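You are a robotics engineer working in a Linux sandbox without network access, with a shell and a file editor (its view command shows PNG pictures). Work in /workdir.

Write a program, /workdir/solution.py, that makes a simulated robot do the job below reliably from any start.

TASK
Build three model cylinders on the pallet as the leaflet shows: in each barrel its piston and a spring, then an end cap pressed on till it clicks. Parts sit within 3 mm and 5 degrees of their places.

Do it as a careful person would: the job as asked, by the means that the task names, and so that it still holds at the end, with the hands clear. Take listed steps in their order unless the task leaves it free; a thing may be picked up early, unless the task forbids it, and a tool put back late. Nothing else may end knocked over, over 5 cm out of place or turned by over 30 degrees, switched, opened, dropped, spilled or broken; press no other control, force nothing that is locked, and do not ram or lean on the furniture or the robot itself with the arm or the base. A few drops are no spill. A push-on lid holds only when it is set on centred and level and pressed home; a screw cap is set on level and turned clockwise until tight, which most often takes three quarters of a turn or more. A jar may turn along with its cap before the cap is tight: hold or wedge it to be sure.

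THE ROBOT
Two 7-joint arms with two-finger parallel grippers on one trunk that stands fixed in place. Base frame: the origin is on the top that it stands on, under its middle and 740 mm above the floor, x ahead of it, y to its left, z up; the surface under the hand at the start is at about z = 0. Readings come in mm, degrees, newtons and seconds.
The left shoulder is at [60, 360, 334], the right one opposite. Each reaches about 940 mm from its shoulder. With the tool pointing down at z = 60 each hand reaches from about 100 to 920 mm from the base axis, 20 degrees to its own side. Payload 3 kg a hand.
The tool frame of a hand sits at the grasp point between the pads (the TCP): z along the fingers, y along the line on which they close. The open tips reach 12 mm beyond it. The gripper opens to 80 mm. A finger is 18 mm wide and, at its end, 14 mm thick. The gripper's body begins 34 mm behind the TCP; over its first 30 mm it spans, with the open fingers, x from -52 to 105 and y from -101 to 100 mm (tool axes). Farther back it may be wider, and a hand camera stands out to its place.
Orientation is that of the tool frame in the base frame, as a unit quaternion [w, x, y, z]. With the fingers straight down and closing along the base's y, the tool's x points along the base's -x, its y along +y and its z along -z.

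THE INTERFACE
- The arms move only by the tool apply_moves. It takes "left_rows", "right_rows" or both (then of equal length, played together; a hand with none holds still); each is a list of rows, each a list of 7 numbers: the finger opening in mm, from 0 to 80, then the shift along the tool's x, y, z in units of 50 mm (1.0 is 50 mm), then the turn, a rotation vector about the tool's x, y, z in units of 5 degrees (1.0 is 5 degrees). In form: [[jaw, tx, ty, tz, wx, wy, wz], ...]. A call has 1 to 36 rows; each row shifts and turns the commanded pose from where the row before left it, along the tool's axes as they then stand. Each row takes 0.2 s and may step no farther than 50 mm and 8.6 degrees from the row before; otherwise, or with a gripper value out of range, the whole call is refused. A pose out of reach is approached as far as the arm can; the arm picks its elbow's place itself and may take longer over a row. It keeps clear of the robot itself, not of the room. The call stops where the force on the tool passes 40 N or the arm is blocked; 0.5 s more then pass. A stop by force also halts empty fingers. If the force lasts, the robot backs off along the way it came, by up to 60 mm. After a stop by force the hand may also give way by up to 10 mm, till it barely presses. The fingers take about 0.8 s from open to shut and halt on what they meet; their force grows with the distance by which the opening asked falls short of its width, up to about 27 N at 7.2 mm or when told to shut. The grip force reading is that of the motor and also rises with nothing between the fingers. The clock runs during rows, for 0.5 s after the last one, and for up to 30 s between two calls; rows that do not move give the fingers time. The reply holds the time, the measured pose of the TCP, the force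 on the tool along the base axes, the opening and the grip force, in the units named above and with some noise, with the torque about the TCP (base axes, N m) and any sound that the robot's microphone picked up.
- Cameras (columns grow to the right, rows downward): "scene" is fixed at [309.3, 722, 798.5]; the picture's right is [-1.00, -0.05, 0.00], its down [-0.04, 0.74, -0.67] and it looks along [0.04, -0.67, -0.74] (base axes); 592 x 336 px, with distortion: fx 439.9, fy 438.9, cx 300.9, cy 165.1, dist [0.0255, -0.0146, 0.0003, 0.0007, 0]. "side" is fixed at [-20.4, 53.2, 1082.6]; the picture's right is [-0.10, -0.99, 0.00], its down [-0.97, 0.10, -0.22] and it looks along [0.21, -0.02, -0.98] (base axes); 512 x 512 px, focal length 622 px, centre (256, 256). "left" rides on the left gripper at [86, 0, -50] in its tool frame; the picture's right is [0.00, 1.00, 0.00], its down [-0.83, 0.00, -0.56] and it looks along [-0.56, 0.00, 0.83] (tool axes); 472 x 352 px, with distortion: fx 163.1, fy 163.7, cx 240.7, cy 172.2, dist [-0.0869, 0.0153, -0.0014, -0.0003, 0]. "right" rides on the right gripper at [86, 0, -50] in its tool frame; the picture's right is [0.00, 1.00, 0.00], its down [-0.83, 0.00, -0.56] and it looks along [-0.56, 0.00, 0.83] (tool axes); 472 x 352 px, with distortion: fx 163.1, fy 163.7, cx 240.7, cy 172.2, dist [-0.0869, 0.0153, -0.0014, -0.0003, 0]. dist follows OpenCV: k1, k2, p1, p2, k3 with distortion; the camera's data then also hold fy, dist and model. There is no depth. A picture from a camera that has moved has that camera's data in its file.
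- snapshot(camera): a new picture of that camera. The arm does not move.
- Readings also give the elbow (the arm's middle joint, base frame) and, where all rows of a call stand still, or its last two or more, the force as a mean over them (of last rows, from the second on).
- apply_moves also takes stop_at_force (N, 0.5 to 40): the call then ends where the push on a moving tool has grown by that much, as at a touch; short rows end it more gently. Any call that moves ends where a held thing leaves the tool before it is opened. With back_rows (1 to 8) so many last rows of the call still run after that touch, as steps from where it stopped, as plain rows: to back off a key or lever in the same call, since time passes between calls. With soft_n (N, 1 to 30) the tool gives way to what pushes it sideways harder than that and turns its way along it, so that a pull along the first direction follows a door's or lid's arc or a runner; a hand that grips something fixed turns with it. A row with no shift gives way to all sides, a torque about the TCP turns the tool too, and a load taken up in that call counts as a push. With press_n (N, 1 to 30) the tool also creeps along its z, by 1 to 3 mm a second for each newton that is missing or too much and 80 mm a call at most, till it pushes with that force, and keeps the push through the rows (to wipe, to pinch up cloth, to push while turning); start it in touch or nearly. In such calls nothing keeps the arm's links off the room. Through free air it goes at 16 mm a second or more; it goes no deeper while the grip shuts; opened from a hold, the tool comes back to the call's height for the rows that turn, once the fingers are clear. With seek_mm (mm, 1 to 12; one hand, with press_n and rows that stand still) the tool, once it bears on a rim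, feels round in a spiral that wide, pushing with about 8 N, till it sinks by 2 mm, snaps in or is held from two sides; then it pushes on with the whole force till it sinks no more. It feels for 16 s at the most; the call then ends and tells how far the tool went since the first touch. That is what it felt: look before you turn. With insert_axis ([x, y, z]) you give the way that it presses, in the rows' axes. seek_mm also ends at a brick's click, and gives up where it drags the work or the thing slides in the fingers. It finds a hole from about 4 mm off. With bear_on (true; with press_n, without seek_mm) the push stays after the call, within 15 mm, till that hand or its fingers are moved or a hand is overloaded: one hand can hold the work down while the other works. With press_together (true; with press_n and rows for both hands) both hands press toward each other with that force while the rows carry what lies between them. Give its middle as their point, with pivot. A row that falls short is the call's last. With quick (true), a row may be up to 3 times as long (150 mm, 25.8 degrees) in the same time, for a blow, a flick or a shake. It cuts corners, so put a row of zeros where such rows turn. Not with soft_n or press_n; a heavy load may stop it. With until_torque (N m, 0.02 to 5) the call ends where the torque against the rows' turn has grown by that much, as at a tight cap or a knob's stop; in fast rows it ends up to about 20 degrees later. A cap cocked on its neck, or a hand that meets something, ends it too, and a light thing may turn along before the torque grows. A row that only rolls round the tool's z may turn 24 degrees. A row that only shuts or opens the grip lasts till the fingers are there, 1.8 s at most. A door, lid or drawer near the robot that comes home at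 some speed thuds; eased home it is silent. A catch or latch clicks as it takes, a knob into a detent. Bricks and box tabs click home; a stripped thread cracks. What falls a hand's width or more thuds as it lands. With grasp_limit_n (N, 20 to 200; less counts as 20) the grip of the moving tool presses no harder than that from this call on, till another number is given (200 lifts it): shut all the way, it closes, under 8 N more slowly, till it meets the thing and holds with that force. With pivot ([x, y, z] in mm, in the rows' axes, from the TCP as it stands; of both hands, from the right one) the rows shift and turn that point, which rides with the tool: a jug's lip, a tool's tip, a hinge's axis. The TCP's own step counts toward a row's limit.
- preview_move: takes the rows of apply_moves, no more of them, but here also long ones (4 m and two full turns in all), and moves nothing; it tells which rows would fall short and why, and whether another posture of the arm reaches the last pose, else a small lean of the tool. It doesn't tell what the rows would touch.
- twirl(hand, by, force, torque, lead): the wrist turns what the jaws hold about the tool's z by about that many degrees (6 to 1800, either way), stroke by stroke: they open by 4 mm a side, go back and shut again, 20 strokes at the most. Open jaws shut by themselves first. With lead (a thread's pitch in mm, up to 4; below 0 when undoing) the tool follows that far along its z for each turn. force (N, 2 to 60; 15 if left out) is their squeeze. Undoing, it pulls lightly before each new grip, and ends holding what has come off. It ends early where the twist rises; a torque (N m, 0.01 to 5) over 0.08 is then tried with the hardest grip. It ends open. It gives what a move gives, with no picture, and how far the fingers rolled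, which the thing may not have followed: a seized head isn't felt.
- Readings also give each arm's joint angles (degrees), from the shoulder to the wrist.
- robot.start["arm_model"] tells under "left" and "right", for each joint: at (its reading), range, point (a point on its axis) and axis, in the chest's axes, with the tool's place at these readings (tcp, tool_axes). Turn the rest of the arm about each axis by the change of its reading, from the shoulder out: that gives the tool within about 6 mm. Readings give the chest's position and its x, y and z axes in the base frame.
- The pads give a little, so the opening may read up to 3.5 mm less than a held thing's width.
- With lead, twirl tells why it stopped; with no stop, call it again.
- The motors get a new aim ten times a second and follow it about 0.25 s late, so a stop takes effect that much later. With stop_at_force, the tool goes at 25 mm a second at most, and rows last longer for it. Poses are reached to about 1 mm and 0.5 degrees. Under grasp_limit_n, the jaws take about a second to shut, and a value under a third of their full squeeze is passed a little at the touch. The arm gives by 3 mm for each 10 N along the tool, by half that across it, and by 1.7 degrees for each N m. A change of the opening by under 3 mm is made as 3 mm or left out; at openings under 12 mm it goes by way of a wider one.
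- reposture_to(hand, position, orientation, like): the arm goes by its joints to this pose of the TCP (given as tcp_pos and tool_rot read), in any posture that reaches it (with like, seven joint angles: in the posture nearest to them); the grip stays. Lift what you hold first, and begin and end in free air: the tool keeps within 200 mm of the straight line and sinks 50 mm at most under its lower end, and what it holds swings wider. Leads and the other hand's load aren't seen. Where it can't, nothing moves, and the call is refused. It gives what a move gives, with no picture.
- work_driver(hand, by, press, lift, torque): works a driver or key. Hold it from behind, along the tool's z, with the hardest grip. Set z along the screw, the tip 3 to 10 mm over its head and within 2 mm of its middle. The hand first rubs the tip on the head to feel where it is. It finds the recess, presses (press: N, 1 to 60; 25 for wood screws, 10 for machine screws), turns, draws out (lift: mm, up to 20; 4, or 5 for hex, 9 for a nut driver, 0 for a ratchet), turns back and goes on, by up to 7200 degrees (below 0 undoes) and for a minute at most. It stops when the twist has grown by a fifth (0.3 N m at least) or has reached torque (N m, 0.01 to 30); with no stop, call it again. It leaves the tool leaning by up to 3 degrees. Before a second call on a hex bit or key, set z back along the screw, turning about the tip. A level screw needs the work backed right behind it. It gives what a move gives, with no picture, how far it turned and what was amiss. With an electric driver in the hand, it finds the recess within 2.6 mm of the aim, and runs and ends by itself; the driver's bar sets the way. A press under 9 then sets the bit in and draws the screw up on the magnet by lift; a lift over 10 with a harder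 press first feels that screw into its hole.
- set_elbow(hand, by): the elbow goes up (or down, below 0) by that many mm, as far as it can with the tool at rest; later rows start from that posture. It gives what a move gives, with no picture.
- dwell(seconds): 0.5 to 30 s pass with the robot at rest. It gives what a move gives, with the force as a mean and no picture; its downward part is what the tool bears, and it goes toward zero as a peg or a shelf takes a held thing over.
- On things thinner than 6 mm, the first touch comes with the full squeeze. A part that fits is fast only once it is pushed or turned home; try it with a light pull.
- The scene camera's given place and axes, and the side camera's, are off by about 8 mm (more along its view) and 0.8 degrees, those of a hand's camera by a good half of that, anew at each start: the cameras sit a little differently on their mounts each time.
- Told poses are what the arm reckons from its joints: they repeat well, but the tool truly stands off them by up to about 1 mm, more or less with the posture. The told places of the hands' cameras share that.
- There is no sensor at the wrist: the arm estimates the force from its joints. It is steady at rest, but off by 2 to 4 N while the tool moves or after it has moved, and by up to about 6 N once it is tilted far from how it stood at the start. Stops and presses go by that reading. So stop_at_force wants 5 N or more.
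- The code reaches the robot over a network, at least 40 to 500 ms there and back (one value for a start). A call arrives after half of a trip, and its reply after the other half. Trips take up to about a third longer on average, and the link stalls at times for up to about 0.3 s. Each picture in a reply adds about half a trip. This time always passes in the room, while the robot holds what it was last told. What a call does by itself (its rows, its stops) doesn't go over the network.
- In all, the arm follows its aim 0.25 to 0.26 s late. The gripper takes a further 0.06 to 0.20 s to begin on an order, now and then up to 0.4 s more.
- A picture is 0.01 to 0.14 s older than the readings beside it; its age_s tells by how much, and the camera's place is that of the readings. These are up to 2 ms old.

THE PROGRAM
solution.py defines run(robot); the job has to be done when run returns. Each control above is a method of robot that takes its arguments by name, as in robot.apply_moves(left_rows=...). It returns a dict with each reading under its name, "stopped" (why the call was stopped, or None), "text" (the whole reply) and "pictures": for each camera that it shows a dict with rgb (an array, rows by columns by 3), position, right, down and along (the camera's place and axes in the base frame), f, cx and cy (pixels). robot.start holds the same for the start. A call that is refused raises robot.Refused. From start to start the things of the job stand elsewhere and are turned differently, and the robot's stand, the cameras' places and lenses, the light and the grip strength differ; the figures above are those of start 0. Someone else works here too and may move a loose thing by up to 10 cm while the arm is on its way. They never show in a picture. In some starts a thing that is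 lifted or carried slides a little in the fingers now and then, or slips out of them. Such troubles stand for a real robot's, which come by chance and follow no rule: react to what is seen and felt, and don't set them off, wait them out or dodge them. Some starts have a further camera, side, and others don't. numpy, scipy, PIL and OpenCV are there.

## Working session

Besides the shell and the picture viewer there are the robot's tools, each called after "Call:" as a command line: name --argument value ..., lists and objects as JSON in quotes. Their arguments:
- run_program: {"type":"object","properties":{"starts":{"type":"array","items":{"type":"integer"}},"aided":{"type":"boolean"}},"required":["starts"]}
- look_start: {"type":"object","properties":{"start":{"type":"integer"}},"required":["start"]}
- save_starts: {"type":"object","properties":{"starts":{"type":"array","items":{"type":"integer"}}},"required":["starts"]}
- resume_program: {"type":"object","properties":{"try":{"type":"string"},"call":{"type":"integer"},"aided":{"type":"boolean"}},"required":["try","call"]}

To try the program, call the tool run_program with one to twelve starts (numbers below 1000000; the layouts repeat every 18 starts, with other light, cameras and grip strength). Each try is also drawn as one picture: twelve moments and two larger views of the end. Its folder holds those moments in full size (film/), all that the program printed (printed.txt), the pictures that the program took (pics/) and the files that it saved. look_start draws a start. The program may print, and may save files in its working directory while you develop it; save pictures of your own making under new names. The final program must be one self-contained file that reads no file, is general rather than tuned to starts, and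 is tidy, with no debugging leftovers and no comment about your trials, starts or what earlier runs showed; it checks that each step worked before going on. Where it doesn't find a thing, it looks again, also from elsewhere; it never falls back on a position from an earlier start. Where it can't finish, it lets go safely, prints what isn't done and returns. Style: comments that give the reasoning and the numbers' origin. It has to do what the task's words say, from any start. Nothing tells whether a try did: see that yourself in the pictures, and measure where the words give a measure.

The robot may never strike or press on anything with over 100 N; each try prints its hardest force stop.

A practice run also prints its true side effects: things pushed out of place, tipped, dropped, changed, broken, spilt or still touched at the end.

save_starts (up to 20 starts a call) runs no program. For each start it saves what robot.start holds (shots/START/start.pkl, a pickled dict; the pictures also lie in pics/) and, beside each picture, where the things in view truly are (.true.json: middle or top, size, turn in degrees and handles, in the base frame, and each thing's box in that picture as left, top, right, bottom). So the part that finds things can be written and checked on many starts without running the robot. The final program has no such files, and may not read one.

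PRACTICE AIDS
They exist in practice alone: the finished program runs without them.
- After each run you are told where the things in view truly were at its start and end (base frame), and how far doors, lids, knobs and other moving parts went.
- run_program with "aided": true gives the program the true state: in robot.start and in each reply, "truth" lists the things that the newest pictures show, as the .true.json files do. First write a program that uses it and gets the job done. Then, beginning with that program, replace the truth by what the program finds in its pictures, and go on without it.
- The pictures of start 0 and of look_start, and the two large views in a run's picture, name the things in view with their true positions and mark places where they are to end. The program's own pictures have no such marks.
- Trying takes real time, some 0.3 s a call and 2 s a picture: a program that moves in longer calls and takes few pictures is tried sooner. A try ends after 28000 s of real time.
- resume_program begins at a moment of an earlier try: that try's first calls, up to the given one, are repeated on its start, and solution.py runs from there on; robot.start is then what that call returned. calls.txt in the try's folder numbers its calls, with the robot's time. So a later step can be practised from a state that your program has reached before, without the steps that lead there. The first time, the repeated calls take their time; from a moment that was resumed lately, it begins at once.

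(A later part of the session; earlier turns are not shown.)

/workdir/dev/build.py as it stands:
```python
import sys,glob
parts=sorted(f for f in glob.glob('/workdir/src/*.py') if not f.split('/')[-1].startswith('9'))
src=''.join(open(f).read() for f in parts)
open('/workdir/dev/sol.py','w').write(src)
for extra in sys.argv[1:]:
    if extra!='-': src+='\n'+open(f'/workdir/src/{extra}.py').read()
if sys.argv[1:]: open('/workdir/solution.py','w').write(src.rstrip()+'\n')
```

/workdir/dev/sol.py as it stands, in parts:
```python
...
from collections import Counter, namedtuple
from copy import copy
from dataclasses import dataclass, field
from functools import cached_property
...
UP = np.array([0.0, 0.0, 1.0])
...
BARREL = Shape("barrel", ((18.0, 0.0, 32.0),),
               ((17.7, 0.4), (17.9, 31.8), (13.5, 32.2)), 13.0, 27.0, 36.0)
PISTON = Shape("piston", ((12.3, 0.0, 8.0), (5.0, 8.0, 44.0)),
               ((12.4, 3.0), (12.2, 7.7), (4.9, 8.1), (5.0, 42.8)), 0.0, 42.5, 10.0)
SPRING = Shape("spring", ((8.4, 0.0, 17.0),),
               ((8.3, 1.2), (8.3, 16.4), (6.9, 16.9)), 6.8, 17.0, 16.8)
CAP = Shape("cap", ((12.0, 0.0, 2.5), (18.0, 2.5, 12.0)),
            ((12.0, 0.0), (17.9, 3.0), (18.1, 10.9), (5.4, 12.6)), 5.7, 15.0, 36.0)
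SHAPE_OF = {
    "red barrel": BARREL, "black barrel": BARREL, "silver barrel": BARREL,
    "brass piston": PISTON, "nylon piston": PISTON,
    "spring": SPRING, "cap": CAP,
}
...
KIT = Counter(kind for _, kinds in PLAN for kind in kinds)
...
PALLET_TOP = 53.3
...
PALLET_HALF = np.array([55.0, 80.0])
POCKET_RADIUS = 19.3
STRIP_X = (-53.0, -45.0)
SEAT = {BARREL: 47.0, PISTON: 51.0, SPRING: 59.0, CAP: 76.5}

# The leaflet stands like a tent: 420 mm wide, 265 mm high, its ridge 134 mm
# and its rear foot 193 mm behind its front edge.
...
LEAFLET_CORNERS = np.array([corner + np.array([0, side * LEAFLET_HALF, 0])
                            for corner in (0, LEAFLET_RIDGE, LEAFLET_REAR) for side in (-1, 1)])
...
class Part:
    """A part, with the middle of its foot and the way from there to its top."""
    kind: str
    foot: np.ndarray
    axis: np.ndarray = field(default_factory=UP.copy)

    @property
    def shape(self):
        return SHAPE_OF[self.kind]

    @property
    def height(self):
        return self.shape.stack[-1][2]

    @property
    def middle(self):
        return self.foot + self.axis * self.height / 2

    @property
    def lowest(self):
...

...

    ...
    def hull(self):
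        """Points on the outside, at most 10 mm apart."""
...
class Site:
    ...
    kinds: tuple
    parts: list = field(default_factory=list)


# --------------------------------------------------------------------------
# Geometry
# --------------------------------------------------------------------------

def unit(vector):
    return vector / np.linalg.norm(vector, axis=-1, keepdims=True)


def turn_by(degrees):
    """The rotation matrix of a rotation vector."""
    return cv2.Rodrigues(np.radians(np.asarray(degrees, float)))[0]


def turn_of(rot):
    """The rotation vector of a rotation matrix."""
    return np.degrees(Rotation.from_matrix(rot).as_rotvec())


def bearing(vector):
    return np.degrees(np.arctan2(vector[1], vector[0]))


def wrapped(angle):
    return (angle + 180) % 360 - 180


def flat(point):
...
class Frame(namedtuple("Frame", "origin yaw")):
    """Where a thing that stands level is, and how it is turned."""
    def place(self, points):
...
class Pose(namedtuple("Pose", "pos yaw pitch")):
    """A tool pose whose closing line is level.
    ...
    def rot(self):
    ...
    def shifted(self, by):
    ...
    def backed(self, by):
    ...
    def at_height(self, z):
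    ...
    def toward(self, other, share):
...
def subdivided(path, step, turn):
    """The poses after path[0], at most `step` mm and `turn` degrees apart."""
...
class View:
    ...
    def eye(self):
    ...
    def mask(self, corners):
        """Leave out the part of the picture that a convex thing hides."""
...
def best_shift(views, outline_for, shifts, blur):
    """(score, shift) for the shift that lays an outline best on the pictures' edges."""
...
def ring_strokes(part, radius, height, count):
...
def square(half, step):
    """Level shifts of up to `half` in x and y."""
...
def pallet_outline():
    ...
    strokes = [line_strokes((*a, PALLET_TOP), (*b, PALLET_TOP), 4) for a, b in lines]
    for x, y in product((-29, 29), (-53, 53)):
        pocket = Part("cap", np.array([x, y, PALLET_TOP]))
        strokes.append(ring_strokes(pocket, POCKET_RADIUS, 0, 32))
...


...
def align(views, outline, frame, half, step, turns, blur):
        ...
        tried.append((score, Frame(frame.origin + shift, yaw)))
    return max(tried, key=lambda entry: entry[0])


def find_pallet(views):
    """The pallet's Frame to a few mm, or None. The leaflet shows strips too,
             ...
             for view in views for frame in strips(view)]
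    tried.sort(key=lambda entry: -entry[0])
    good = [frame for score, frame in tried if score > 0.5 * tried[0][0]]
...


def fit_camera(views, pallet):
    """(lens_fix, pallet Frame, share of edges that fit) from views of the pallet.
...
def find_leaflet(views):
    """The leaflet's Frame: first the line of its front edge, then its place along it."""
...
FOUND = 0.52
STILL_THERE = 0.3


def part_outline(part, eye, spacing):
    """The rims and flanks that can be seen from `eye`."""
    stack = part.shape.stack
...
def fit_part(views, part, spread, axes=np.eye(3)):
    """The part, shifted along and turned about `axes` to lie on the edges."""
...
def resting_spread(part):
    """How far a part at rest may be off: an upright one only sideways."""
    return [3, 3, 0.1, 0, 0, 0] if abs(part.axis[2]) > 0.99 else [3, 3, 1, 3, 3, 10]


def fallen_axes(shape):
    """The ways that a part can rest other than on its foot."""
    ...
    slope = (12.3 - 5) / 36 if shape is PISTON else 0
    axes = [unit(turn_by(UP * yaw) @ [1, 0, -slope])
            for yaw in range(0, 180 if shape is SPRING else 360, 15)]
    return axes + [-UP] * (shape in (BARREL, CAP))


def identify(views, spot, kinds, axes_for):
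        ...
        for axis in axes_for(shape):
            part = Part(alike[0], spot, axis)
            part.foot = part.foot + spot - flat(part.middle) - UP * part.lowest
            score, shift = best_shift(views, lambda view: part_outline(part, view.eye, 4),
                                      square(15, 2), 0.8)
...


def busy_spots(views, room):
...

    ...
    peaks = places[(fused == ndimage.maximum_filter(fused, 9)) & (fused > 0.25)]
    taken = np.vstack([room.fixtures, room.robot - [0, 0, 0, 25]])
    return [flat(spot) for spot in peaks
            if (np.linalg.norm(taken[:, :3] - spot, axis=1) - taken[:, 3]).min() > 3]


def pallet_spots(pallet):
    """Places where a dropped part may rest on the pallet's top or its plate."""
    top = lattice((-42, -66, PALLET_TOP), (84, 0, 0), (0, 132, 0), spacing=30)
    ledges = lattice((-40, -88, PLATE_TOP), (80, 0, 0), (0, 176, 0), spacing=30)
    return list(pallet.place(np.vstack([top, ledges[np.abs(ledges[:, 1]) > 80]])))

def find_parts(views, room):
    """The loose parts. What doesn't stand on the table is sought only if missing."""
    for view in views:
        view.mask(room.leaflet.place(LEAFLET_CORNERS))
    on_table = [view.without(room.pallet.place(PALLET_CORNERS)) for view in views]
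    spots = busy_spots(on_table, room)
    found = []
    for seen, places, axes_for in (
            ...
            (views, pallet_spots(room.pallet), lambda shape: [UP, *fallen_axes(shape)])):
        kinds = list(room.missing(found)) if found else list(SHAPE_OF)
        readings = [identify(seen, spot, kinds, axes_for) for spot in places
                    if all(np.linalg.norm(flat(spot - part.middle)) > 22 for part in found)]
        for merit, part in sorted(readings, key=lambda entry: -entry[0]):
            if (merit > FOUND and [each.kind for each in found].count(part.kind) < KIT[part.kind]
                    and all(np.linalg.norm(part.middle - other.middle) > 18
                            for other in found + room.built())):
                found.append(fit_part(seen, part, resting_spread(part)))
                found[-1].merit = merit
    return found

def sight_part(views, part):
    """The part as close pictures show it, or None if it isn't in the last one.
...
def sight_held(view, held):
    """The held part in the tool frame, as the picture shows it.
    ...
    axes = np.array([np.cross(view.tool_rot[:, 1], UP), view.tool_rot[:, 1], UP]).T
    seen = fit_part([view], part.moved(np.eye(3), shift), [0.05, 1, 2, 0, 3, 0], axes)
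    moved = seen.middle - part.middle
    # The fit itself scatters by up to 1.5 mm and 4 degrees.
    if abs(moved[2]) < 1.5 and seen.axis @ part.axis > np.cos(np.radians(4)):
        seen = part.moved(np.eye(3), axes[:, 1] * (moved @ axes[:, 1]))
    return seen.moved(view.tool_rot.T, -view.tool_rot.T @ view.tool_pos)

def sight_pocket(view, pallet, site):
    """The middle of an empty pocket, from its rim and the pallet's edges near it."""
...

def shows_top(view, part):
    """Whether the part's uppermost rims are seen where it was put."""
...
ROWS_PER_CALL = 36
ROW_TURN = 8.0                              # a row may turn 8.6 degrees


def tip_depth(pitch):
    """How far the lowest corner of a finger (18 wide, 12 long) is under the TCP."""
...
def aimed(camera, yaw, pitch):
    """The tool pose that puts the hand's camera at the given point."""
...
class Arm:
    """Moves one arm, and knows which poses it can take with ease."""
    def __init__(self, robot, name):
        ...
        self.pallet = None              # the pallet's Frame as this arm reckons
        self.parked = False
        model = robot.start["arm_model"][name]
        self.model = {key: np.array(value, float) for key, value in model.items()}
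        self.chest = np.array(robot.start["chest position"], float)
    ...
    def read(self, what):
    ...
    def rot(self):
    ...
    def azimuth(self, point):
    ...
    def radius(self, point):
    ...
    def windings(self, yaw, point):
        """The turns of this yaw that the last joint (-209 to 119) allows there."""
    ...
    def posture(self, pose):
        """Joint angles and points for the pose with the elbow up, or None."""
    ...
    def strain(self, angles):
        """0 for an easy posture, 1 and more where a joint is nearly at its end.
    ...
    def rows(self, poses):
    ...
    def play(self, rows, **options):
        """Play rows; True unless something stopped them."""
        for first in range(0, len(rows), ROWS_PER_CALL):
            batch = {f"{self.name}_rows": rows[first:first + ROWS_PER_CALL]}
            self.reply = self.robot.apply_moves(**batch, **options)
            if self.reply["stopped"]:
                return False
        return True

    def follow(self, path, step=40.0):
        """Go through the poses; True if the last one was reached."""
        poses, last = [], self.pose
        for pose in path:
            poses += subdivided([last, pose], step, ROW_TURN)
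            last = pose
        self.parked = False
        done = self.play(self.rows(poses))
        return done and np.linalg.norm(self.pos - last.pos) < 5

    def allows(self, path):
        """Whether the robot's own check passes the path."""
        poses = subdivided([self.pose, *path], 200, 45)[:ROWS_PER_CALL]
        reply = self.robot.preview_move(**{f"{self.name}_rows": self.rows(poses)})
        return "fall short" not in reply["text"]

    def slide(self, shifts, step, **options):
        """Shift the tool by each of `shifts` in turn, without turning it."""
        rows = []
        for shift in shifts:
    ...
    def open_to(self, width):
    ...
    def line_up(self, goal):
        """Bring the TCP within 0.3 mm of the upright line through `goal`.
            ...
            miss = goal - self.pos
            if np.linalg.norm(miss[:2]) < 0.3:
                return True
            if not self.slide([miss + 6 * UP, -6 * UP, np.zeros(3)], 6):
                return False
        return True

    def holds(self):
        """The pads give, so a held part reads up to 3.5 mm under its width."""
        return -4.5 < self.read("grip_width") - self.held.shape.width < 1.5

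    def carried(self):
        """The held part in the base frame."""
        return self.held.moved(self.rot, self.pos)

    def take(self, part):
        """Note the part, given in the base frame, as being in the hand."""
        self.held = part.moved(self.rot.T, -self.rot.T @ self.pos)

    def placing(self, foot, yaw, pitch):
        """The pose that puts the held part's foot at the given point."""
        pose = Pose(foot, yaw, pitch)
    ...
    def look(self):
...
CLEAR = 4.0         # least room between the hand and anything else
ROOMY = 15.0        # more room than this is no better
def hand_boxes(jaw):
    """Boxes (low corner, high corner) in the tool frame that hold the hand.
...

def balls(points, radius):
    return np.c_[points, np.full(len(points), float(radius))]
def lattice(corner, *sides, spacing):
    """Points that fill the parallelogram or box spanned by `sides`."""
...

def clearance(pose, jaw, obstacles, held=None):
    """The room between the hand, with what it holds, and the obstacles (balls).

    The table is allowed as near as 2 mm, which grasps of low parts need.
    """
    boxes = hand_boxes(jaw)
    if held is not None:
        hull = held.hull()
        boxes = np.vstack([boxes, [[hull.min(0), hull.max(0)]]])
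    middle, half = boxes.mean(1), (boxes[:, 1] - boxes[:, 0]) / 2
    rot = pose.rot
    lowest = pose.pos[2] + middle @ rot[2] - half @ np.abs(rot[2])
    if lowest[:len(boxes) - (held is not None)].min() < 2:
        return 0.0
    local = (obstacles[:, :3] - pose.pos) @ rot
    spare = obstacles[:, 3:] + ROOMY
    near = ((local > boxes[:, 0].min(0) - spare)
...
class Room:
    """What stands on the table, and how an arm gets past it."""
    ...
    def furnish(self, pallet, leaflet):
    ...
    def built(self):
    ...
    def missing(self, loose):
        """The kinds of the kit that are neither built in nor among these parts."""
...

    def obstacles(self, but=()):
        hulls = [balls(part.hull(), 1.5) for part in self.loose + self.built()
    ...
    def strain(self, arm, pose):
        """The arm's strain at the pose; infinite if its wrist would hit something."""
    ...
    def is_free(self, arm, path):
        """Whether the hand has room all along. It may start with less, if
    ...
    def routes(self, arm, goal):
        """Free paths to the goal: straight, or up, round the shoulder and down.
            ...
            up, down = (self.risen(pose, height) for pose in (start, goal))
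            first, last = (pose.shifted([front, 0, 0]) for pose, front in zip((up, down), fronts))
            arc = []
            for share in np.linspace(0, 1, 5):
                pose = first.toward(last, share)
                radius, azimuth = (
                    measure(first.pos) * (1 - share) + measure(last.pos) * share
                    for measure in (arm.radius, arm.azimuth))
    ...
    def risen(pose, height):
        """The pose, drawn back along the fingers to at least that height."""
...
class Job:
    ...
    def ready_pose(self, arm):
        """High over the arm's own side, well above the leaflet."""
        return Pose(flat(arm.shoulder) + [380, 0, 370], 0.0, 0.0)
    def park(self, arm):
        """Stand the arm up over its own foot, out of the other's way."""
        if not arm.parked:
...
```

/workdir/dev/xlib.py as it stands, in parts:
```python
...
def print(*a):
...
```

```bash
cd /workdir && python3 - <<'E'
import re
def sub(p,a,b,n=1):
    s=open(p).read()
    assert s.count(a)>=1,(p,a)
    open(p,'w').write(s.replace(a,b) if n==0 else s.replace(a,b,n))
H='src/00_head.py';V='src/20_vision.py';A='src/30_arm.py';R='src/40_room.py'
sub(H,"from copy import copy\n","from contextlib import suppress\nfrom copy import copy\n")
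sub(H,"POCKET_RADIUS = 19.3\n","POCKETS = tuple(product((-29, 29), (-53, 53)))\nPOCKET_RADIUS = 19.3\n")
sub(H,"CAP: 76.5}\n","CAP: 76.5}\nRIM = SEAT[BARREL] + 32\n")
sub(H,'''    @property
    def standing(self):
        return self.axis[2] > 0.95
''','''    @property
    def standing(self):
        return self.axis[2] > 0.95

    @property
    def lying(self):
        return abs(self.axis[2]) <= 0.95

    def resting_at(self, spot):
        """The part, shifted so that it rests with its middle over the spot."""
        return self.moved(np.eye(3), spot - flat(self.middle) - UP * self.lowest)
''')
sub(H,'''    parts: list = field(default_factory=list)
''','''    parts: list = field(default_factory=list)
    clicked: bool = False

    @property
    def layer(self):
        """The index of the part at hand. A cap stays at hand till it has clicked."""
        return min(len(self.parts), len(self.kinds) - 1)

    @property
    def wanted(self):
        return self.kinds[self.layer]

    def seated(self, pallet):
        """The wanted part, where it belongs."""
        return Part(self.wanted, pallet.place([*self.offset, SEAT[SHAPE_OF[self.wanted]]]))


class Lost(Exception):
    """The held part has slipped out of the fingers."""


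class Hindered(Exception):
    """A move found no way, or didn't get to its end."""


class Trouble(Exception):
    """Something that trying again won't mend."""
''')
# vision
sub(V,"    for x, y in product((-29, 29), (-53, 53)):\n","    for x, y in POCKETS:\n")
sub(V,'''    """How far a part at rest may be off: an upright one only sideways."""
    return [3, 3, 0.1, 0, 0, 0] if abs(part.axis[2]) > 0.99 else [3, 3, 1, 3, 3, 10]
''','''    """How far a part at rest may be off: sideways, and in the way that it points."""
    return [3, 3, 0.1, 0, 0, 10 * part.lying]
''')
sub(V,'''    axes = [unit(turn_by(UP * yaw) @ [1, 0, -slope])
            for yaw in range(0, 180 if shape is SPRING else 360, 15)]
''','''    axes = [unit(turn_by(UP * yaw) @ [1, 0, -slope]) for yaw in range(0, 360, 15)]
''')
sub(V,'''            part = Part(alike[0], spot, axis)
            part.foot = part.foot + spot - flat(part.middle) - UP * part.lowest
''','''            part = Part(alike[0], spot, axis).resting_at(spot)
''')
sub(V,'''    taken = np.vstack([room.fixtures, room.robot - [0, 0, 0, 25]])
    return [flat(spot) for spot in peaks
            if (np.linalg.norm(taken[:, :3] - spot, axis=1) - taken[:, 3]).min() > 3]
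''','''    return [flat(spot) for spot in peaks if room.is_table(spot)]
''')
sub(V,'''    """Places where a dropped part may rest on the pallet's top or its plate."""''','''    """Places where a dropped part may rest: the pallet's top, plate and pockets."""''')
sub(V,'''    return list(pallet.place(np.vstack([top, ledges[np.abs(ledges[:, 1]) > 80]])))''',
'''    pockets = [(*pocket, SEAT[BARREL]) for pocket in POCKETS]
    return pallet.place(np.vstack([top, ledges[np.abs(ledges[:, 1]) > 80], pockets]))''')
sub(V,'''        view.mask(room.leaflet.place(LEAFLET_CORNERS))
''','''        view.mask(room.leaflet.place(LEAFLET_CORNERS))
        for part in room.built():
            view.mask(part.hull()[::3])
''')
sub(V,'''        kinds = list(room.missing(found)) if found else list(SHAPE_OF)
''','''        # At first all kinds are tried, lest a part be taken for one that's missing.
        kinds = list(room.missing(found) if found else SHAPE_OF)
''')
sub(V,'''            if (merit > FOUND and [each.kind for each in found].count(part.kind) < KIT[part.kind]
                    and all(''','''            if (merit > FOUND and part.kind in room.missing(found)
                    and (part.lowest > 5 or room.is_table(part.middle))
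                    and all(''')
sub(V,"                found[-1].merit = merit\n","")
sub(V,'''    seen = fit_part([view], part.moved(np.eye(3), shift), [0.05, 1, 2, 0, 3, 0], axes)
    moved = seen.middle - part.middle
    # The fit itself scatters by up to 1.5 mm and 4 degrees.
    if abs(moved[2]) < 1.5 and seen.axis @ part.axis > np.cos(np.radians(4)):
        seen = part.moved(np.eye(3), axes[:, 1] * (moved @ axes[:, 1]))
''','''    slid = part.moved(np.eye(3), shift)
    # The fit itself scatters by up to 4 degrees and 1.5 mm; less isn't believed.
    seen = fit_part([view], slid, [0.05, 1, 2, 0, 3, 0], axes)
    if seen.axis @ part.axis > np.cos(np.radians(4)):
        moved = fit_part([view], slid, [0.05, 1, 2, 0, 0, 0], axes).foot - part.foot
        seen = part.moved(np.eye(3), moved if abs(moved[2]) > 1.5 else flat(moved))
''')
s=open(V).read()
i=s.index('def shows_top(')
s=s[:i]+'''def shows_seated(view, part):
    """Whether the part's uppermost rims are seen where it belongs, from above."""
    rims = [ring_strokes(part, radius, height, 24) for radius, height in part.shape.rims
            if height > part.height - 2]
    score, _ = best_shift([view], lambda _: np.vstack(rims), square(2, 0.5), 0.8)
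    return score > SEATED[part.shape]
'''
s=s.replace('''STILL_THERE = 0.3
''','''STILL_THERE = 0.3
# In a pocket, the rims of the layer below score well too. These values lie
# between the scores with and without the part.
SEATED = {BARREL: 0.5, PISTON: 0.53, SPRING: 0.64, CAP: 0.85}
''')
open(V,'w').write(s)
# room
sub(R,'''    def obstacles(self, but=()):''','''    def is_table(self, point):
        """Whether the place under the point is free of fixtures and the robot's feet."""
        taken = np.vstack([self.fixtures, self.robot - [0, 0, 0, 25]])
        gaps = np.linalg.norm(taken[:, :3] - flat(point) - 8 * UP, axis=1) - taken[:, 3]
        return gaps.min() > 3

    def obstacles(self, but=()):''')
sub(R,'''def clearance(pose, jaw, obstacles, held=None):
    """The room between the hand, with what it holds, and the obstacles (balls).

    The table is allowed as near as 2 mm, which grasps of low parts need.
    """
    boxes = hand_boxes(jaw)
''','''def clearance(pose, jaw, obstacles, held=None):
    """The room between the hand, with what it holds, and the obstacles (balls).

    The table is allowed as near as 2 mm, which grasps of low parts need.
    """
    if pose.pos[2] - hand_depth(pose.pitch) < 2:
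        return 0.0
    boxes = hand_boxes(jaw)
''')
sub(R,'''    rot = pose.rot
    lowest = pose.pos[2] + middle @ rot[2] - half @ np.abs(rot[2])
    if lowest[:len(boxes) - (held is not None)].min() < 2:
        return 0.0
    local = (obstacles[:, :3] - pose.pos) @ rot
''','''    local = (obstacles[:, :3] - pose.pos) @ pose.rot
''')
sub(R,'''def balls(points, radius):''','''def hand_depth(pitch):
    """How far the hand's lowest corner is under the TCP."""
    down = np.array([-np.sin(np.radians(pitch)), 0, np.cos(np.radians(pitch))])
    return (hand_boxes(0) * down).max(1).sum(1).max()


def balls(points, radius):''')
# arm
sub(A,'''        self.parked = False
        model''','''        self.parked = False
        self.heard_snap = False
        model''')
sub(A,'''        """Play rows; True unless something stopped them."""
        for first in range(0, len(rows), ROWS_PER_CALL):
            batch = {f"{self.name}_rows": rows[first:first + ROWS_PER_CALL]}
            self.reply = self.robot.apply_moves(**batch, **options)
            if self.reply["stopped"]:
                return False
        return True

    def follow(self, path, step=40.0):
        """Go through the poses; True if the last one was reached."""
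        poses, last = [], self.pose
        for pose in path:
            poses += subdivided([last, pose], step, ROW_TURN)
            last = pose
        self.parked = False
        done = self.play(self.rows(poses))
        return done and np.linalg.norm(self.pos - last.pos) < 5
''','''        """Play rows; True unless something stopped them."""
        for first in range(0, len(rows), ROWS_PER_CALL):
            batch = {f"{self.name}_rows": rows[first:first + ROWS_PER_CALL]}
            self.reply = self.robot.apply_moves(**batch, **options)
            self.heard_snap |= "snap" in self.reply["text"]
            stopped = self.reply["stopped"] or ""
            if self.held and ("left the tool" in stopped or not self.grips(self.held.shape)):
                self.held = None
                raise Lost
            if stopped:
                return False
        return True

    def follow(self, path, step=40.0):
        """Go through the poses, which are taken to be in free air."""
        self.parked = False
        done = self.play(self.rows(subdivided([self.pose, *path], step, ROW_TURN)))
        if not done or np.linalg.norm(self.pos - path[-1].pos) > 6:
            raise Hindered

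    def reposture(self, pose):
        """Go to the pose by the joints, into the posture with the elbow up."""
        self.parked = False
        self.reply = self.robot.reposture_to(
            hand=self.name, position=pose.pos.tolist(), like=self.posture(pose)[0].tolist(),
            orientation=np.roll(Rotation.from_matrix(pose.rot).as_quat(), 1).tolist())
''')
sub(A,'''            if np.linalg.norm(miss[:2]) < 0.3:
                return True
            if not self.slide([miss + 6 * UP, -6 * UP, np.zeros(3)], 6):
                return False
        return True

    def holds(self):
        """The pads give, so a held part reads up to 3.5 mm under its width."""
        return -4.5 < self.read("grip_width") - self.held.shape.width < 1.5
''','''            if np.linalg.norm(miss[:2]) < 0.3:
                return
            if not self.slide([miss + 6 * UP, -6 * UP, np.zeros(3)], 6, stop_at_force=FIRM):
                raise Hindered

    def grips(self, shape):
        """The pads give, so a held part reads up to 3.5 mm under its width."""
        return -4.5 < self.read("grip_width") - shape.width < 1.5

    @property
    def upright_pitch(self):
        """The pitch at which the held part stands upright."""
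        return np.degrees(np.arctan2(self.held.axis[0], -self.held.axis[2]))
''')
sub(A,'''        self.held = part.moved(self.rot.T, -self.rot.T @ self.pos)
''','''        self.held = part.moved(self.rot.T, -self.rot.T @ self.pos)
        # The pads turn it square to their closing line.
        self.held.axis = unit(self.held.axis * [1, 0, 1])
''')
sub(A,'''ROW_TURN = 8.0                              # a row may turn 8.6 degrees
''','''ROW_TURN = 8.0                              # a row may turn 8.6 degrees
TOUCH = 7.0                                 # the force reading wanders by up to 4 N
FIRM = 12.0                                 # more than a part that merely rubs
''')
E
cat > src/45_pilot.py <<'E'


class Pilot:
    """Brings the hands from place to place. Only one arm is out at a time."""

    def __init__(self, arms, room):
        self.arms, self.room = arms, room

    @staticmethod
    def ready_pose(arm):
        """High over the arm's own side, well above the leaflet."""
        return Pose(flat(arm.shoulder) + [380, 0, 370], 0.0, 0.0)

    def way(self, arm, goal, *onward):
        """A free path to the goal and on that the robot's own check passes, or None."""
        paths = ([*path, *onward] for path in islice(self.room.routes(arm, goal), 5))
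        return next(filter(arm.allows, paths), None)

    def travel(self, arm, goal, *onward):
        """Go to the goal and on through further poses; False if there is no way."""
        path = self.way(arm, goal, *onward)
        if path:
            arm.follow(path)
        return bool(path)

    def reach(self, arm, goal, *onward):
        if not self.travel(arm, goal, *onward):
            raise Hindered

    def overhead(self, arm, point, pose, heights):
        """Bring the camera straight above the point, else the hand near `pose`.

        From above, a wrong idea of heights doesn't shift what is measured.
        At a negative pitch the camera would not see straight down.
        """
        for height in heights:
            above = aimed(flat(point), pose.yaw, max(pose.pitch, 0)).at_height(height)
            if self.room.strain(arm, above) < 1 and self.travel(arm, above):
                return
        self.reach(arm, pose.backed(70))

    def withdraw(self, arm):
        """Bring the hand to its ready pose, from wherever it is.

        Close to the robot's own feet the way up may be barred till the hand
        has moved a little aside.
        """
        ready = self.ready_pose(arm)
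        for aside in ((0, 0, 0), (0, 0, 60), (60, 0, 20), (0, 60, 20), (0, -60, 20)):
            nudge = [arm.pose, arm.pose.shifted(aside)]
            with suppress(Hindered):
                if any(aside) and self.room.is_free(arm, nudge) and arm.allows(nudge):
                    arm.follow(nudge)
                if self.travel(arm, ready):
                    return
        arm.reposture(ready)

    def recover(self):
        """After a mishap, draw the hand back the way it came and start afresh."""
        for arm in self.arms:
            if not arm.parked:
                with suppress(Hindered):
                    arm.follow([self.room.risen(arm.pose, 150)], step=20)
                self.withdraw(arm)

    def park(self, arm):
        """Stand the arm up over its own foot, out of the other's way."""
        if not arm.parked:
            self.withdraw(arm)
            high = flat(arm.shoulder) + [230, 50 * arm.side, 720]
            arm.follow([Pose(high, 12.0 * arm.side, -30.0)], step=48)
            arm.parked = True

    def use(self, arm):
        for other in self.arms:
            if other is not arm:
                self.park(other)
        if arm.parked:
            arm.follow([self.ready_pose(arm)], step=48)

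    def in_turn(self):
        """Bring out each arm in turn, beginning with the one that is out."""
        for arm in sorted(self.arms, key=lambda arm: arm.parked):
            self.use(arm)
            yield arm

    def pictures(self, arm, poses):
        return [arm.look() for pose in poses if self.travel(arm, pose)]


# --------------------------------------------------------------------------
# Choosing how to take and to put
# --------------------------------------------------------------------------

Grasp = namedtuple("Grasp", "arm part pose")

# Fingers straight down are best; the other groups are tried in turn. Near an
# arm's foot or the leaflet only a pitched hand fits. Beyond -29 and 53
# degrees the camera or the plug would meet the table.
PITCHES = ((0, 8, -8, 15, -15), (22, -22, 29, -29), (36, 42), (48, 53))
# A fallen part is taken at one end of that range and stood up at the other.
# Failing that, it is first laid down in a better place.
UPRIGHTING = ((53, 48, -29), (42, -22), (0, 15, -15, 30))


def opening(shape):
    """The jaws' width on the way to a part: 7 mm to spare on each side."""
    return shape.width + 14


def letting_go(shape):
    return shape.width + 10


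def grasp_pose(part, yaw, pitch):
    """The pose for taking the part."""
    # The pallet's height is known less well than the table's.
    tips = part.lowest + (2.5 if part.lowest < 5 else 5.5)
    if part.lying:
        # Past the middle, the fingers clear a piston's disc.
        point = part.foot + part.axis * part.height * 0.55
        height = max(point[2], tips + tip_depth(pitch))
    else:
        point = part.middle
        height = max(part.lowest + part.shape.grip - 12, tips) + tip_depth(pitch)
    # A pitched finger's lowest corner lies ahead of the TCP, so the TCP keeps
    # back to bring that corner to the point.
    back = 11 * np.sin(np.radians(pitch)) ** 2 * np.sign(pitch)
    return Pose(flat(point) + turn_by(UP * yaw) @ [back, 0, height], yaw, pitch)


def grasp_yaws(part, pitch):
    """A pitched hand points at a lying part's foot, so that tilting back raises its top."""
    if not part.lying:
        return range(0, 360, 10)
    return bearing(part.axis) + np.array([0, 180] if abs(pitch) < 20 else [180 * (pitch < 0)])


class Planner:
    """Finds poses that the hand fits into and the arm takes with ease."""

    def __init__(self, arms, room):
        self.arms, self.room = arms, room
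        self.failed = []        # (arm, pose)

    def failures(self, arm, pose):
        return sum(other is arm and np.linalg.norm(pose.pos - bad.pos) < 25
                   and abs(pose.yaw - bad.yaw) < 25 and abs(pose.pitch - bad.pitch) < 10
                   for other, bad in self.failed)

    def options(self, arm, poses, jaw, obstacles, held=None):
        """(cost, pose) for the best few of the poses, cheapest first."""
        rated = []
        for pose in poses:
            room = min(clearance(pose.backed(by), jaw, obstacles, held) for by in (0, 25, 70))
            failures = self.failures(arm, pose)
            if room >= CLEAR and failures < 3:
                twist = abs(pose.yaw - arm.azimuth(pose.pos) * 0.7)
                rated.append(((ROOMY - room) / 8 + twist / 150 + failures, pose))
        strained = ((cost, max(self.room.strain(arm, pose.backed(by)) for by in (0, 70)), pose)
                    for cost, pose in sorted(rated, key=first))
        easy = ((cost + strain, pose) for cost, strain, pose in strained if strain < 1)
        return sorted(islice(easy, 6), key=first)

    def grasps(self, parts, arms, pitches):
        """The ways to take one of the parts, best first."""
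        found = []
        for part, arm, pitch in product(parts, arms, pitches):
            if arm.radius(part.foot) < 900:
                poses = [grasp_pose(part, yaw, pitch) for turn in grasp_yaws(part, pitch)
                         for yaw in arm.windings(turn, part.foot)]
                # A part that lies on the pallet is in the way, so it goes first.
                effort = (arm.radius(part.foot) / 600 + 0.3 * arm.parked
                          + pitches.index(pitch) / 8 - 2 * (part.lowest > 5))
                found += [(cost + effort, Grasp(arm, part, pose)) for cost, pose in self.options(
                    arm, poses, opening(part.shape), self.room.obstacles(but=[part]))]
        return [grasp for _, grasp in sorted(found, key=first)]

    def grasp_groups(self, site):
        """Groups of grasps for what the site wants; the later ones need more steps."""
        parts = [part for part in self.room.loose if part.kind == site.wanted]
        standing = [part for part in parts if part.standing]
        fallen = [part for part in parts if not part.standing]
        builders = self.builders(site)
        for pitches in UPRIGHTING:
            yield self.grasps(fallen, self.arms, pitches)
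        yield self.grasps(standing, builders, (0,))
        yield self.grasps(standing, builders, PITCHES[0][1:])
        for pitches in PITCHES:
            yield self.grasps(standing, self.arms, pitches)

    def insertions(self, arm, site, pitch):
        """The hand's poses at the end of putting in what the site wants, best first."""
        part = site.seated(arm.pallet)
        # A spring is let go above its seat, when the tips are at the barrel's rim.
        tips = max(part.foot[2] + part.shape.grip - 12, RIM + 1 if site.parts else 0)
        pos = flat(part.foot) + UP * (tips + tip_depth(pitch))
        poses = [Pose(pos, yaw, pitch) for turn in range(0, 360, 15)
                 for yaw in arm.windings(turn + arm.pallet.yaw, pos)]
        obstacles = self.room.obstacles(but=site.parts)
        return [pose for _, pose in self.options(arm, poses, letting_go(part.shape), obstacles)]

    def builders(self, site):
        return [arm for arm in self.arms if self.insertions(arm, site, 0.0)]

    @staticmethod
    def resting_pitches(arm):
        """Pitches for setting the held part down, best first.

        Let go within 25 degrees of upright, any part settles on its foot. If
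        the hand can't tilt that far, it had better lie squarely than topple.
        """
        def cost(pitch):
            part = arm.held.moved(Pose(None, 0, pitch).rot, 0)
            tilt = abs(wrapped(pitch - arm.upright_pitch))
            fall = max(0, hand_depth(pitch) + 2.5 + part.lowest)
            return min(tilt, 25 + abs(tilt - 90), 40 + abs(tilt - 180)) + 3 * fall

        return sorted([np.clip(arm.upright_pitch, -42, 60), *range(-42, 61, 6)], key=cost)

    def free_spots(self, arm, takers):
        """Open places on the table that one of the takers reaches well, nearest first.

        They keep away from the arms' feet, and from where the part came from.
        """
        obstacles = self.room.obstacles()
        spots = lattice((140, -500, 0), (400, 0, 0), (0, 1000, 0), spacing=35)
        spots = [spot for spot in spots
                 if min(other.radius(spot) for other in self.arms) > 300
                 and any(370 < taker.radius(spot) < 780 for taker in takers)
                 and np.linalg.norm(spot - flat(arm.pos)) > 80
                 and (np.linalg.norm(obstacles[:, :2] - spot[:2], axis=1)
                      - obstacles[:, 3]).min() > 55]
        return sorted(spots, key=lambda spot: np.linalg.norm(spot - flat(arm.pos)))

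    def set_downs(self, arm, site):
        """(pose, Part as it will rest) for places from where the part can go on."""
        held, obstacles = arm.held, self.room.obstacles()
        builders = self.builders(site) or self.arms
        for pitch in self.resting_pitches(arm)[:4]:
            upright = abs(pitch - arm.upright_pitch) < 45
            takers, pitches = (builders, (0,)) if upright else (self.arms, UPRIGHTING[0])
            for spot in self.free_spots(arm, takers)[:30]:
                poses = []
                for turn in range(0, 360, 20):
                    part = held.moved(Pose(None, turn, pitch).rot, 0)
                    pos = spot - flat(part.middle) + UP * max(-part.lowest, hand_depth(pitch) + 2.5)
                    poses += [Pose(pos, yaw, pitch) for yaw in arm.windings(turn, spot)]
                for _, pose in self.options(arm, poses, letting_go(held.shape), obstacles, held)[:2]:
                    axis = max([UP, *fallen_axes(held.shape)],
                               key=lambda axis: axis @ pose.rot @ held.axis)
                    resting = Part(held.kind, spot, axis).resting_at(spot)
                    if self.grasps([resting], takers, pitches):
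                        yield pose, resting
E
cat > src/50_job.py <<'E'


# --------------------------------------------------------------------------
# The job
# --------------------------------------------------------------------------

# Places of the camera for a look over one arm's half of the table: x, y to
# the arm's side, and yaw to that side. The overview is taken from 360 mm,
# which keeps the fingers above the leaflet while its place is unknown.
OVERVIEW = ((385, 380, 0), (330, 190, -15), (330, 10, -20))
SWEEP = ((385, 420, 0), (290, 440, 15), (260, 520, 65), (260, 230, -30), (385, 220, 0),
         (385, 20, -10), (220, 50, -25), (230, 60, -80))
SECOND_SWEEP = ((430, 560, 20), (200, 560, 50), (330, 330, 0), (440, 290, -20),
                (300, 130, -10), (230, 200, -90), (170, 0, -45))
# Views of the pallet: yaw, pitch, and the camera's way back from and over its top.
PALLET_VIEWS = ((0, 0, 60, 150), (-60, 0, 50, 130), (-35, 28, 15, 160), (0, 30, 10, 170),
                (60, 0, 50, 130), (35, -10, 60, 130), (0, 0, 40, 110))

# Parts go in if they are within 1.5 mm. After a miss, the places round about
# are tried, first toward and away from the camera, where sight is least sure.
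PECKS = ((0, 0), (1.5, 0), (-1.5, 0), (0, 1.5), (0, -1.5), (3, 0), (-3, 0))

# A part takes 2 steps, or 4 if it has to be set down between, and 4 more for
# each fall.
STEPS_PER_PART = 24


def sweep_poses(arm, places, height):
    return [aimed((x, y * arm.side, height), yaw * arm.side, 15) for x, y, yaw in places]


def pallet_poses(arm, pallet, higher):
    top = pallet.origin + (PALLET_TOP + higher) * UP
    poses = []
    for yaw, pitch, back, height in PALLET_VIEWS:
        yaw = yaw * arm.side + arm.azimuth(top) * 0.7
        poses.append(aimed(top + turn_by(UP * yaw) @ [-back, 0, height], yaw, pitch))
    return poses


class Job:

    def __init__(self, robot):
        self.robot = robot
        self.arms = [Arm(robot, "left"), Arm(robot, "right")]
        self.room = Room(self.arms)
        self.pilot = Pilot(self.arms, self.room)
        self.planner = Planner(self.arms, self.room)
        self.aim = None             # (arm, pose) of the step under way
        self.unfound = Counter()    # what the last search didn't find
        self.searches = 0           # since the last part went in

    # ---- looking

    def survey(self):
        """Find the pallet and the leaflet, learn how the cameras sit, find the parts."""
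        for arm in self.arms:
            arm.follow([self.room.risen(arm.pose, 370)])
        views = []
        for places in (OVERVIEW, SWEEP, SECOND_SWEEP):
            for arm in self.pilot.in_turn():
                views += self.pilot.pictures(arm, sweep_poses(arm, places, 360))
            pallet, leaflet = find_pallet(views), find_leaflet(views)
            if pallet and leaflet:
                break
        else:
            raise Trouble("the pallet or the leaflet is not to be found")
        self.room.furnish(pallet, leaflet)
        for arm in self.pilot.in_turn():
            self.calibrate(arm, pallet)
        middle = np.mean([arm.pallet.origin for arm in self.arms], axis=0)
        self.room.furnish(Frame(middle, self.arms[0].pallet.yaw), find_leaflet(views) or leaflet)
        self.search()

    def calibrate(self, arm, pallet):
        """Picture the pallet from several sides, till the pictures agree."""
        for higher in (0, 20, 40):
            views = self.pilot.pictures(arm, pallet_poses(arm, pallet, higher))
            if len(views) >= 4:
                lens_fix, seen, share = fit_camera(views, pallet)
                # A good fit puts over nine tenths of the edges in place.
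                if share > 0.75:
                    arm.lens_fix, arm.pallet = lens_fix, seen
                    return
        raise Trouble(f"the {arm.name} hand's camera doesn't make out the pallet")

    def search(self):
        """Find the loose parts anew; from more places if that didn't do at first."""
        views = []
        height = 290 - 25 * (self.searches % 3)
        for thorough in (False, True):
            for arm in self.pilot.in_turn():
                poses = sweep_poses(arm, SECOND_SWEEP if thorough else SWEEP, height)
                # A dropped part may stand on the pallet, so the hand keeps higher.
                poses += pallet_poses(arm, self.room.pallet, 40)[1:5] * thorough
                views += self.pilot.pictures(arm, poses)
            self.room.loose = find_parts(views, self.room)
            self.unfound = self.room.missing(self.room.loose)
            if not self.unfound and self.searches == 0:
                break
        self.searches += 1

    # ---- taking

    def fetch(self, site):
        """Take a part of the kind that the site wants."""
        def is_known():
            return any(part.kind == site.wanted for part in self.room.loose)

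        if self.room.missing(self.room.loose) - self.unfound or not is_known():
            self.search()
        if not is_known() and self.searches >= 3:
            raise Trouble("it is not to be found")
        for grasps in self.planner.grasp_groups(site):
            for arm in dict.fromkeys(grasp.arm for grasp in grasps):
                self.pilot.use(arm)
                arm.jaw = opening(SHAPE_OF[site.wanted])
                for _, part, pose in [grasp for grasp in grasps if grasp.arm is arm][:6]:
                    if self.pilot.way(arm, pose.backed(70), pose, self.room.risen(pose, 150)):
                        self.aim = arm, pose
                        return self.pick(arm, part, pose)
                    self.planner.failed.append((arm, pose))
        return self.pilot.recover()

    def track(self, arm, part, views, within):
        """Look at the part again; False if it has moved too far for the plan to hold."""
        views.append(arm.look())
        seen = sight_part(views, part)
        if seen is None:
            self.room.loose.remove(part)
            return False
        steady = np.linalg.norm(seen.middle - part.middle) < within and seen.axis @ part.axis > 0.99
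        part.foot, part.axis = seen.foot, seen.axis
        return steady

    def pick(self, arm, part, pose):
        """Take the part, looking at it from above, from close by and between the fingers."""
        def aim():
            return grasp_pose(part, pose.yaw, pose.pitch)

        views = []
        self.pilot.overhead(arm, part.middle, pose, (75, 110, 150, 190))
        if not self.track(arm, part, views, 4):
            return
        # The tips stop 8 mm over the part before they go round it.
        over = part.highest + 8 + tip_depth(pose.pitch) - pose.pos[2]
        over /= np.cos(np.radians(pose.pitch))
        self.pilot.reach(arm, aim().backed(70), aim().backed(over))
        if self.track(arm, part, views, 2.5):
            arm.slide([aim().pos - arm.pos], 3, stop_at_force=TOUCH)
            if np.linalg.norm(aim().pos - arm.pos) > 3:
                raise Hindered
            if self.track(arm, part, views, 2.5):
                self.room.loose.remove(part)
                arm.open_to(0)
                if arm.grips(part.shape):
                    arm.take(part)
                else:
                    arm.open_to(opening(part.shape) + 4)
        arm.follow([arm.pose.backed(70)], step=25)

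    # ---- putting

    def release(self, arm, shape):
        arm.held = None
        arm.open_to(letting_go(shape))
        arm.follow([arm.pose.backed(60)], step=20)

    def put_down(self, arm, site):
        """Set the held part down where it can be taken in a better way."""
        for pose, resting in islice(self.planner.set_downs(arm, site), 16):
            above = pose.shifted(40 * UP)
            if self.pilot.way(arm, above, pose, pose.backed(60), self.room.risen(pose, 150)):
                self.aim = arm, pose
                # The last 14 mm are felt, in case the part has slid down in the fingers.
                self.pilot.reach(arm, above, pose.shifted(14 * UP))
                arm.slide([(pose.pos[2] - 1 - arm.pos[2]) * UP], 2, stop_at_force=TOUCH)
                self.room.loose.append(resting)
                return self.release(arm, resting.shape)
            self.planner.failed.append((arm, pose))
        raise Hindered

    def stance(self, arm, site, pitch):
        """A pose at the site that the hand has a way to, or None."""
        for pose in self.planner.insertions(arm, site, pitch):
            if self.pilot.way(arm, pose.at_height(150), pose):
                self.aim = arm, pose
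                return pose
            self.planner.failed.append((arm, pose))
        return None

    def any_stance(self, site):
        for arm in self.pilot.in_turn():
            pose = self.stance(arm, site, 0.0)
            if pose:
                return arm, pose
        raise Hindered

    def sight_seat(self, arm, site, pose):
        """The wanted part where it belongs, as seen from above; None if the barrel is gone."""
        part = site.seated(arm.pallet)
        self.pilot.overhead(arm, part.foot, pose, (150, 190))
        view = arm.look()
        arm.held = sight_held(view, arm.held)
        if not site.parts:
            part.foot[:2] = sight_pocket(view, arm.pallet, site)[:2]
            return part
        barrel = sight_part([view], site.parts[0])
        # A barrel has 1.3 mm of play in its pocket.
        if barrel is None or np.linalg.norm(flat(barrel.foot - part.foot)) > 4.5:
            site.parts.clear()
            return None
        part.foot[:2] = barrel.foot[:2]
        return part

    def insert(self, arm, site):
        """Put the held part in at the site; False if it is still in the hand."""
        if arm.held.kind != site.wanted or abs(arm.upright_pitch) > 16:
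            return False
        pose = self.stance(arm, site, arm.upright_pitch)
        seated = pose and self.sight_seat(arm, site, pose)
        if not seated:
            return False
        entry = max([PALLET_TOP] + [part.highest for part in site.parts])

        def hovering(aside, gap):
            foot = flat(seated.foot) + turn_by(UP * pose.yaw) @ [*aside, entry + gap]
            return arm.placing(foot, pose.yaw, arm.upright_pitch)

        self.pilot.reach(arm, hovering((0, 0), 25), hovering((0, 0), 10))
        arm.heard_snap = False
        for aside in PECKS:
            arm.held = sight_held(arm.look(), arm.held)
            if abs(arm.upright_pitch - pose.pitch) > 12:
                break
            if abs(arm.upright_pitch - arm.pose.pitch) > 2:
                arm.follow([hovering(aside, 10)], step=10)
            arm.line_up(hovering(aside, 6).pos)
            if self.lower(arm, seated, entry):
                site.parts.append(seated)
                self.release(arm, seated.shape)
                self.check(arm, site, pose)
                return True
            arm.slide([(hovering(aside, 10).pos[2] - arm.pos[2]) * UP], 8)
        self.planner.failed.append((arm, pose))
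        return False

    @staticmethod
    def lower(arm, seated, entry):
        """Lower the held part toward its seat; False if it stops short."""
        goal = seated.foot[2] - 1
        if seated.shape is not BARREL:
            # The fingertips stay over the barrel's rim, and the part falls the rest.
            tips = arm.pos[2] - tip_depth(arm.pose.pitch)
            goal = max(goal, arm.carried().foot[2] - (tips - RIM - 1))
        for force in (TOUCH, FIRM):
            arm.slide([(goal - arm.carried().foot[2]) * UP], 2, stop_at_force=force)
            foot = arm.carried().foot[2]
            # A miss stops 6 mm short or more; a cap's catch holds it 1.5 mm up.
            if foot - max(goal, seated.foot[2]) < (4.5 if seated.shape is CAP else 3):
                return True
            if foot > entry - 3:
                break
        return False

    def shows(self, arm, pose, part):
        self.pilot.overhead(arm, part.foot, pose, (115, 150))
        return shows_seated(arm.look(), part)

    def check(self, arm, site, pose):
        """The part that was felt to go in must be seen there, or found nowhere else."""
        if not self.shows(arm, pose, site.parts[-1]):
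            part = site.parts.pop()
            self.search()
            if part.kind not in self.unfound:
                return
            site.parts.append(part)
        self.searches = 0

    def seek_dropped(self, site):
        """Search for a part that fell. If it's nowhere else, it may have fallen in."""
        self.pilot.recover()
        self.search()
        if site.wanted in self.unfound:
            arm, pose = self.any_stance(site)
            part = site.seated(arm.pallet)
            if self.shows(arm, pose, part):
                site.parts.append(part)

    def press_cap(self, site):
        """Grip the cap by its upper half, and press it till it clicks.

        The fingertips then stand 5 mm over the barrel's rim, which leaves room
        for the cap's way home and for the pads' give.
        """
        arm, pose = self.any_stance(site)
        pose = Pose(flat(site.parts[-1].foot) + (RIM + 18) * UP, pose.yaw, 0.0)
        arm.jaw = letting_go(CAP)
        self.pilot.reach(arm, pose.shifted(30 * UP), pose)
        arm.line_up(pose.pos)
        arm.open_to(0)
        if not arm.grips(CAP):
            site.parts.pop()
            return self.release(arm, CAP)
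        # Under load the arm also gives outward, by a quarter of its give along the tool.
        push = -UP - 0.25 * unit(flat(arm.pos - arm.shoulder))
        commanded = arm.pos
        # The catch takes about 15 N, which is 8 mm of command with the cap's own 2 mm.
        for depth in (10, 3, 3):
            pressed = arm.slide([push * depth], 2, stop_at_force=35)
            commanded = commanded + push * depth if pressed else arm.pos
            if not pressed or arm.heard_snap or arm.read("force")[2] > 32:
                break
        arm.slide([arm.pos - commanded], 2)
        site.clicked = arm.heard_snap
        if not site.clicked:
            self.planner.failed.append(self.aim)
        return self.release(arm, CAP)

    # ---- one step, and all of them

    def advance(self, site):
        """Do the next thing that the site needs."""
        holder = next((arm for arm in self.arms if arm.held), None)
        try:
            if holder:
                if not self.insert(holder, site):
                    self.put_down(holder, site)
            elif len(site.parts) == len(site.kinds):
                self.press_cap(site)
            else:
                self.fetch(site)
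        except Lost:
            self.seek_dropped(site)

    def attempt(self, step, *arguments):
        """Do a step. If a move fails, note the pose, get clear and return False."""
        self.aim = None
        try:
            step(*arguments)
            return True
        except (Hindered, self.robot.Refused):
            if self.aim:
                self.planner.failed.append(self.aim)
            with suppress(Hindered, Lost, self.robot.Refused):
                self.pilot.recover()
            return False

    def build(self):
        """Work layer by layer, as the leaflet's steps do."""
        if not any(self.attempt(self.survey) for _ in range(3)):
            raise Trouble("the arms can't get round the table")
        waiting, steps = list(self.room.sites), Counter()
        while waiting:
            site = min(waiting, key=lambda site: site.layer)
            steps[site, site.layer] += 1
            try:
                if steps[site, site.layer] > STEPS_PER_PART:
                    raise Trouble("all tries failed")
                self.attempt(self.advance, site)
            except Trouble as trouble:
                print(f"Giving up on the {site.wanted} for the {site.kinds[0]}: {trouble}.")
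                waiting.remove(site)
            if site.clicked:
                waiting.remove(site)

    def let_go(self, arm):
        """Set down what the hand still holds: on a free spot, else right below."""
        with suppress(Lost):
            if arm.held and not self.attempt(self.put_down, arm, self.room.sites[0]) and arm.held:
                arm.slide([-arm.carried().lowest * UP], 5, stop_at_force=TOUCH)
                self.attempt(self.release, arm, arm.held.shape)

    def finish(self):
        for arm in self.arms:
            self.let_go(arm)
        for arm in self.arms:
            self.attempt(self.pilot.park, arm)
        for site in self.room.sites:
            if not site.clicked:
                print(f"Not done: the cylinder with the {site.kinds[0]},",
                      f"from its {site.wanted} on.")


def run(robot):
    job = Job(robot)
    try:
        job.build()
    except Trouble as trouble:
        print(f"Stopping: {trouble}.")
    job.finish()
E
python3 - <<'E'
def sub(p,a,b):
    s=open(p).read(); assert a in s,(p,a); open(p,'w').write(s.replace(a,b))
sub('/workdir/src/00_head.py','''def unit(vector):''','''def first(entry):
    return entry[0]


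def unit(vector):''')
s=open('/workdir/src/20_vision.py').read()
s=s.replace("key=lambda entry: entry[0]","key=first").replace("key=lambda entry: -entry[0]","key=first, reverse=True")
open('/workdir/src/20_vision.py','w').write(s)
sub('/workdir/src/30_arm.py','''for first in range(0, len(rows), ROWS_PER_CALL):
            batch = {f"{self.name}_rows": rows[first:first + ROWS_PER_CALL]}''','''for start in range(0, len(rows), ROWS_PER_CALL):
            batch = {f"{self.name}_rows": rows[start:start + ROWS_PER_CALL]}''')
sub('/workdir/src/40_room.py','''            first, last = (pose.shifted([front, 0, 0]) for pose, front in zip((up, down), fronts))''','''            out, back = (pose.shifted([front, 0, 0]) for pose, front in zip((up, down), fronts))''')
sub('/workdir/src/40_room.py','''pose = first.toward(last, share)''','''pose = out.toward(back, share)''')
sub('/workdir/src/40_room.py','''measure(first.pos) * (1 - share) + measure(last.pos) * share''','''measure(out.pos) * (1 - share) + measure(back.pos) * share''')
E
python3 dev/build.py && python3 -m pyflakes dev/sol.py 2>&1 | head; wc -l dev/sol.py; grep -n "first" dev/sol.py | head -40
```

```text
python3.13: No module named pyflakes
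1824 dev/sol.py
177:def first(entry):
491:    return max(tried, key=first)
500:    tried.sort(key=first, reverse=True)
519:    # Each picture is first matched alone, since at the start they disagree
537:    """The leaflet's Frame: first the line of its front edge, then its place along it."""
548:    _, origin, yaw = max(lines, key=first)
659:        score, foot, axis = max(tried, key=first)
710:        # At first all kinds are tried, lest a part be taken for one that's missing.
714:        for merit, part in sorted(readings, key=first, reverse=True):
1138:        that doesn't shrink on the first leg."""
1281:# Failing that, it is first laid down in a better place.
1331:        """(cost, pose) for the best few of the poses, cheapest first."""
1340:                    for cost, pose in sorted(rated, key=first))
1342:        return sorted(islice(easy, 6), key=first)
1345:        """The ways to take one of the parts, best first."""
1351:                # A part that lies on the pallet is in the way, so it goes first.
1356:        return [grasp for _, grasp in sorted(found, key=first)]
1372:        """The hand's poses at the end of putting in what the site wants, best first."""
1387:        """Pitches for setting the held part down, best first.
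1401:        """Open places on the table that one of the takers reaches well, nearest first.
1453:# are tried, first toward and away from the camera, where sight is least sure.
1521:        """Find the loose parts anew; from more places if that didn't do at first."""
```

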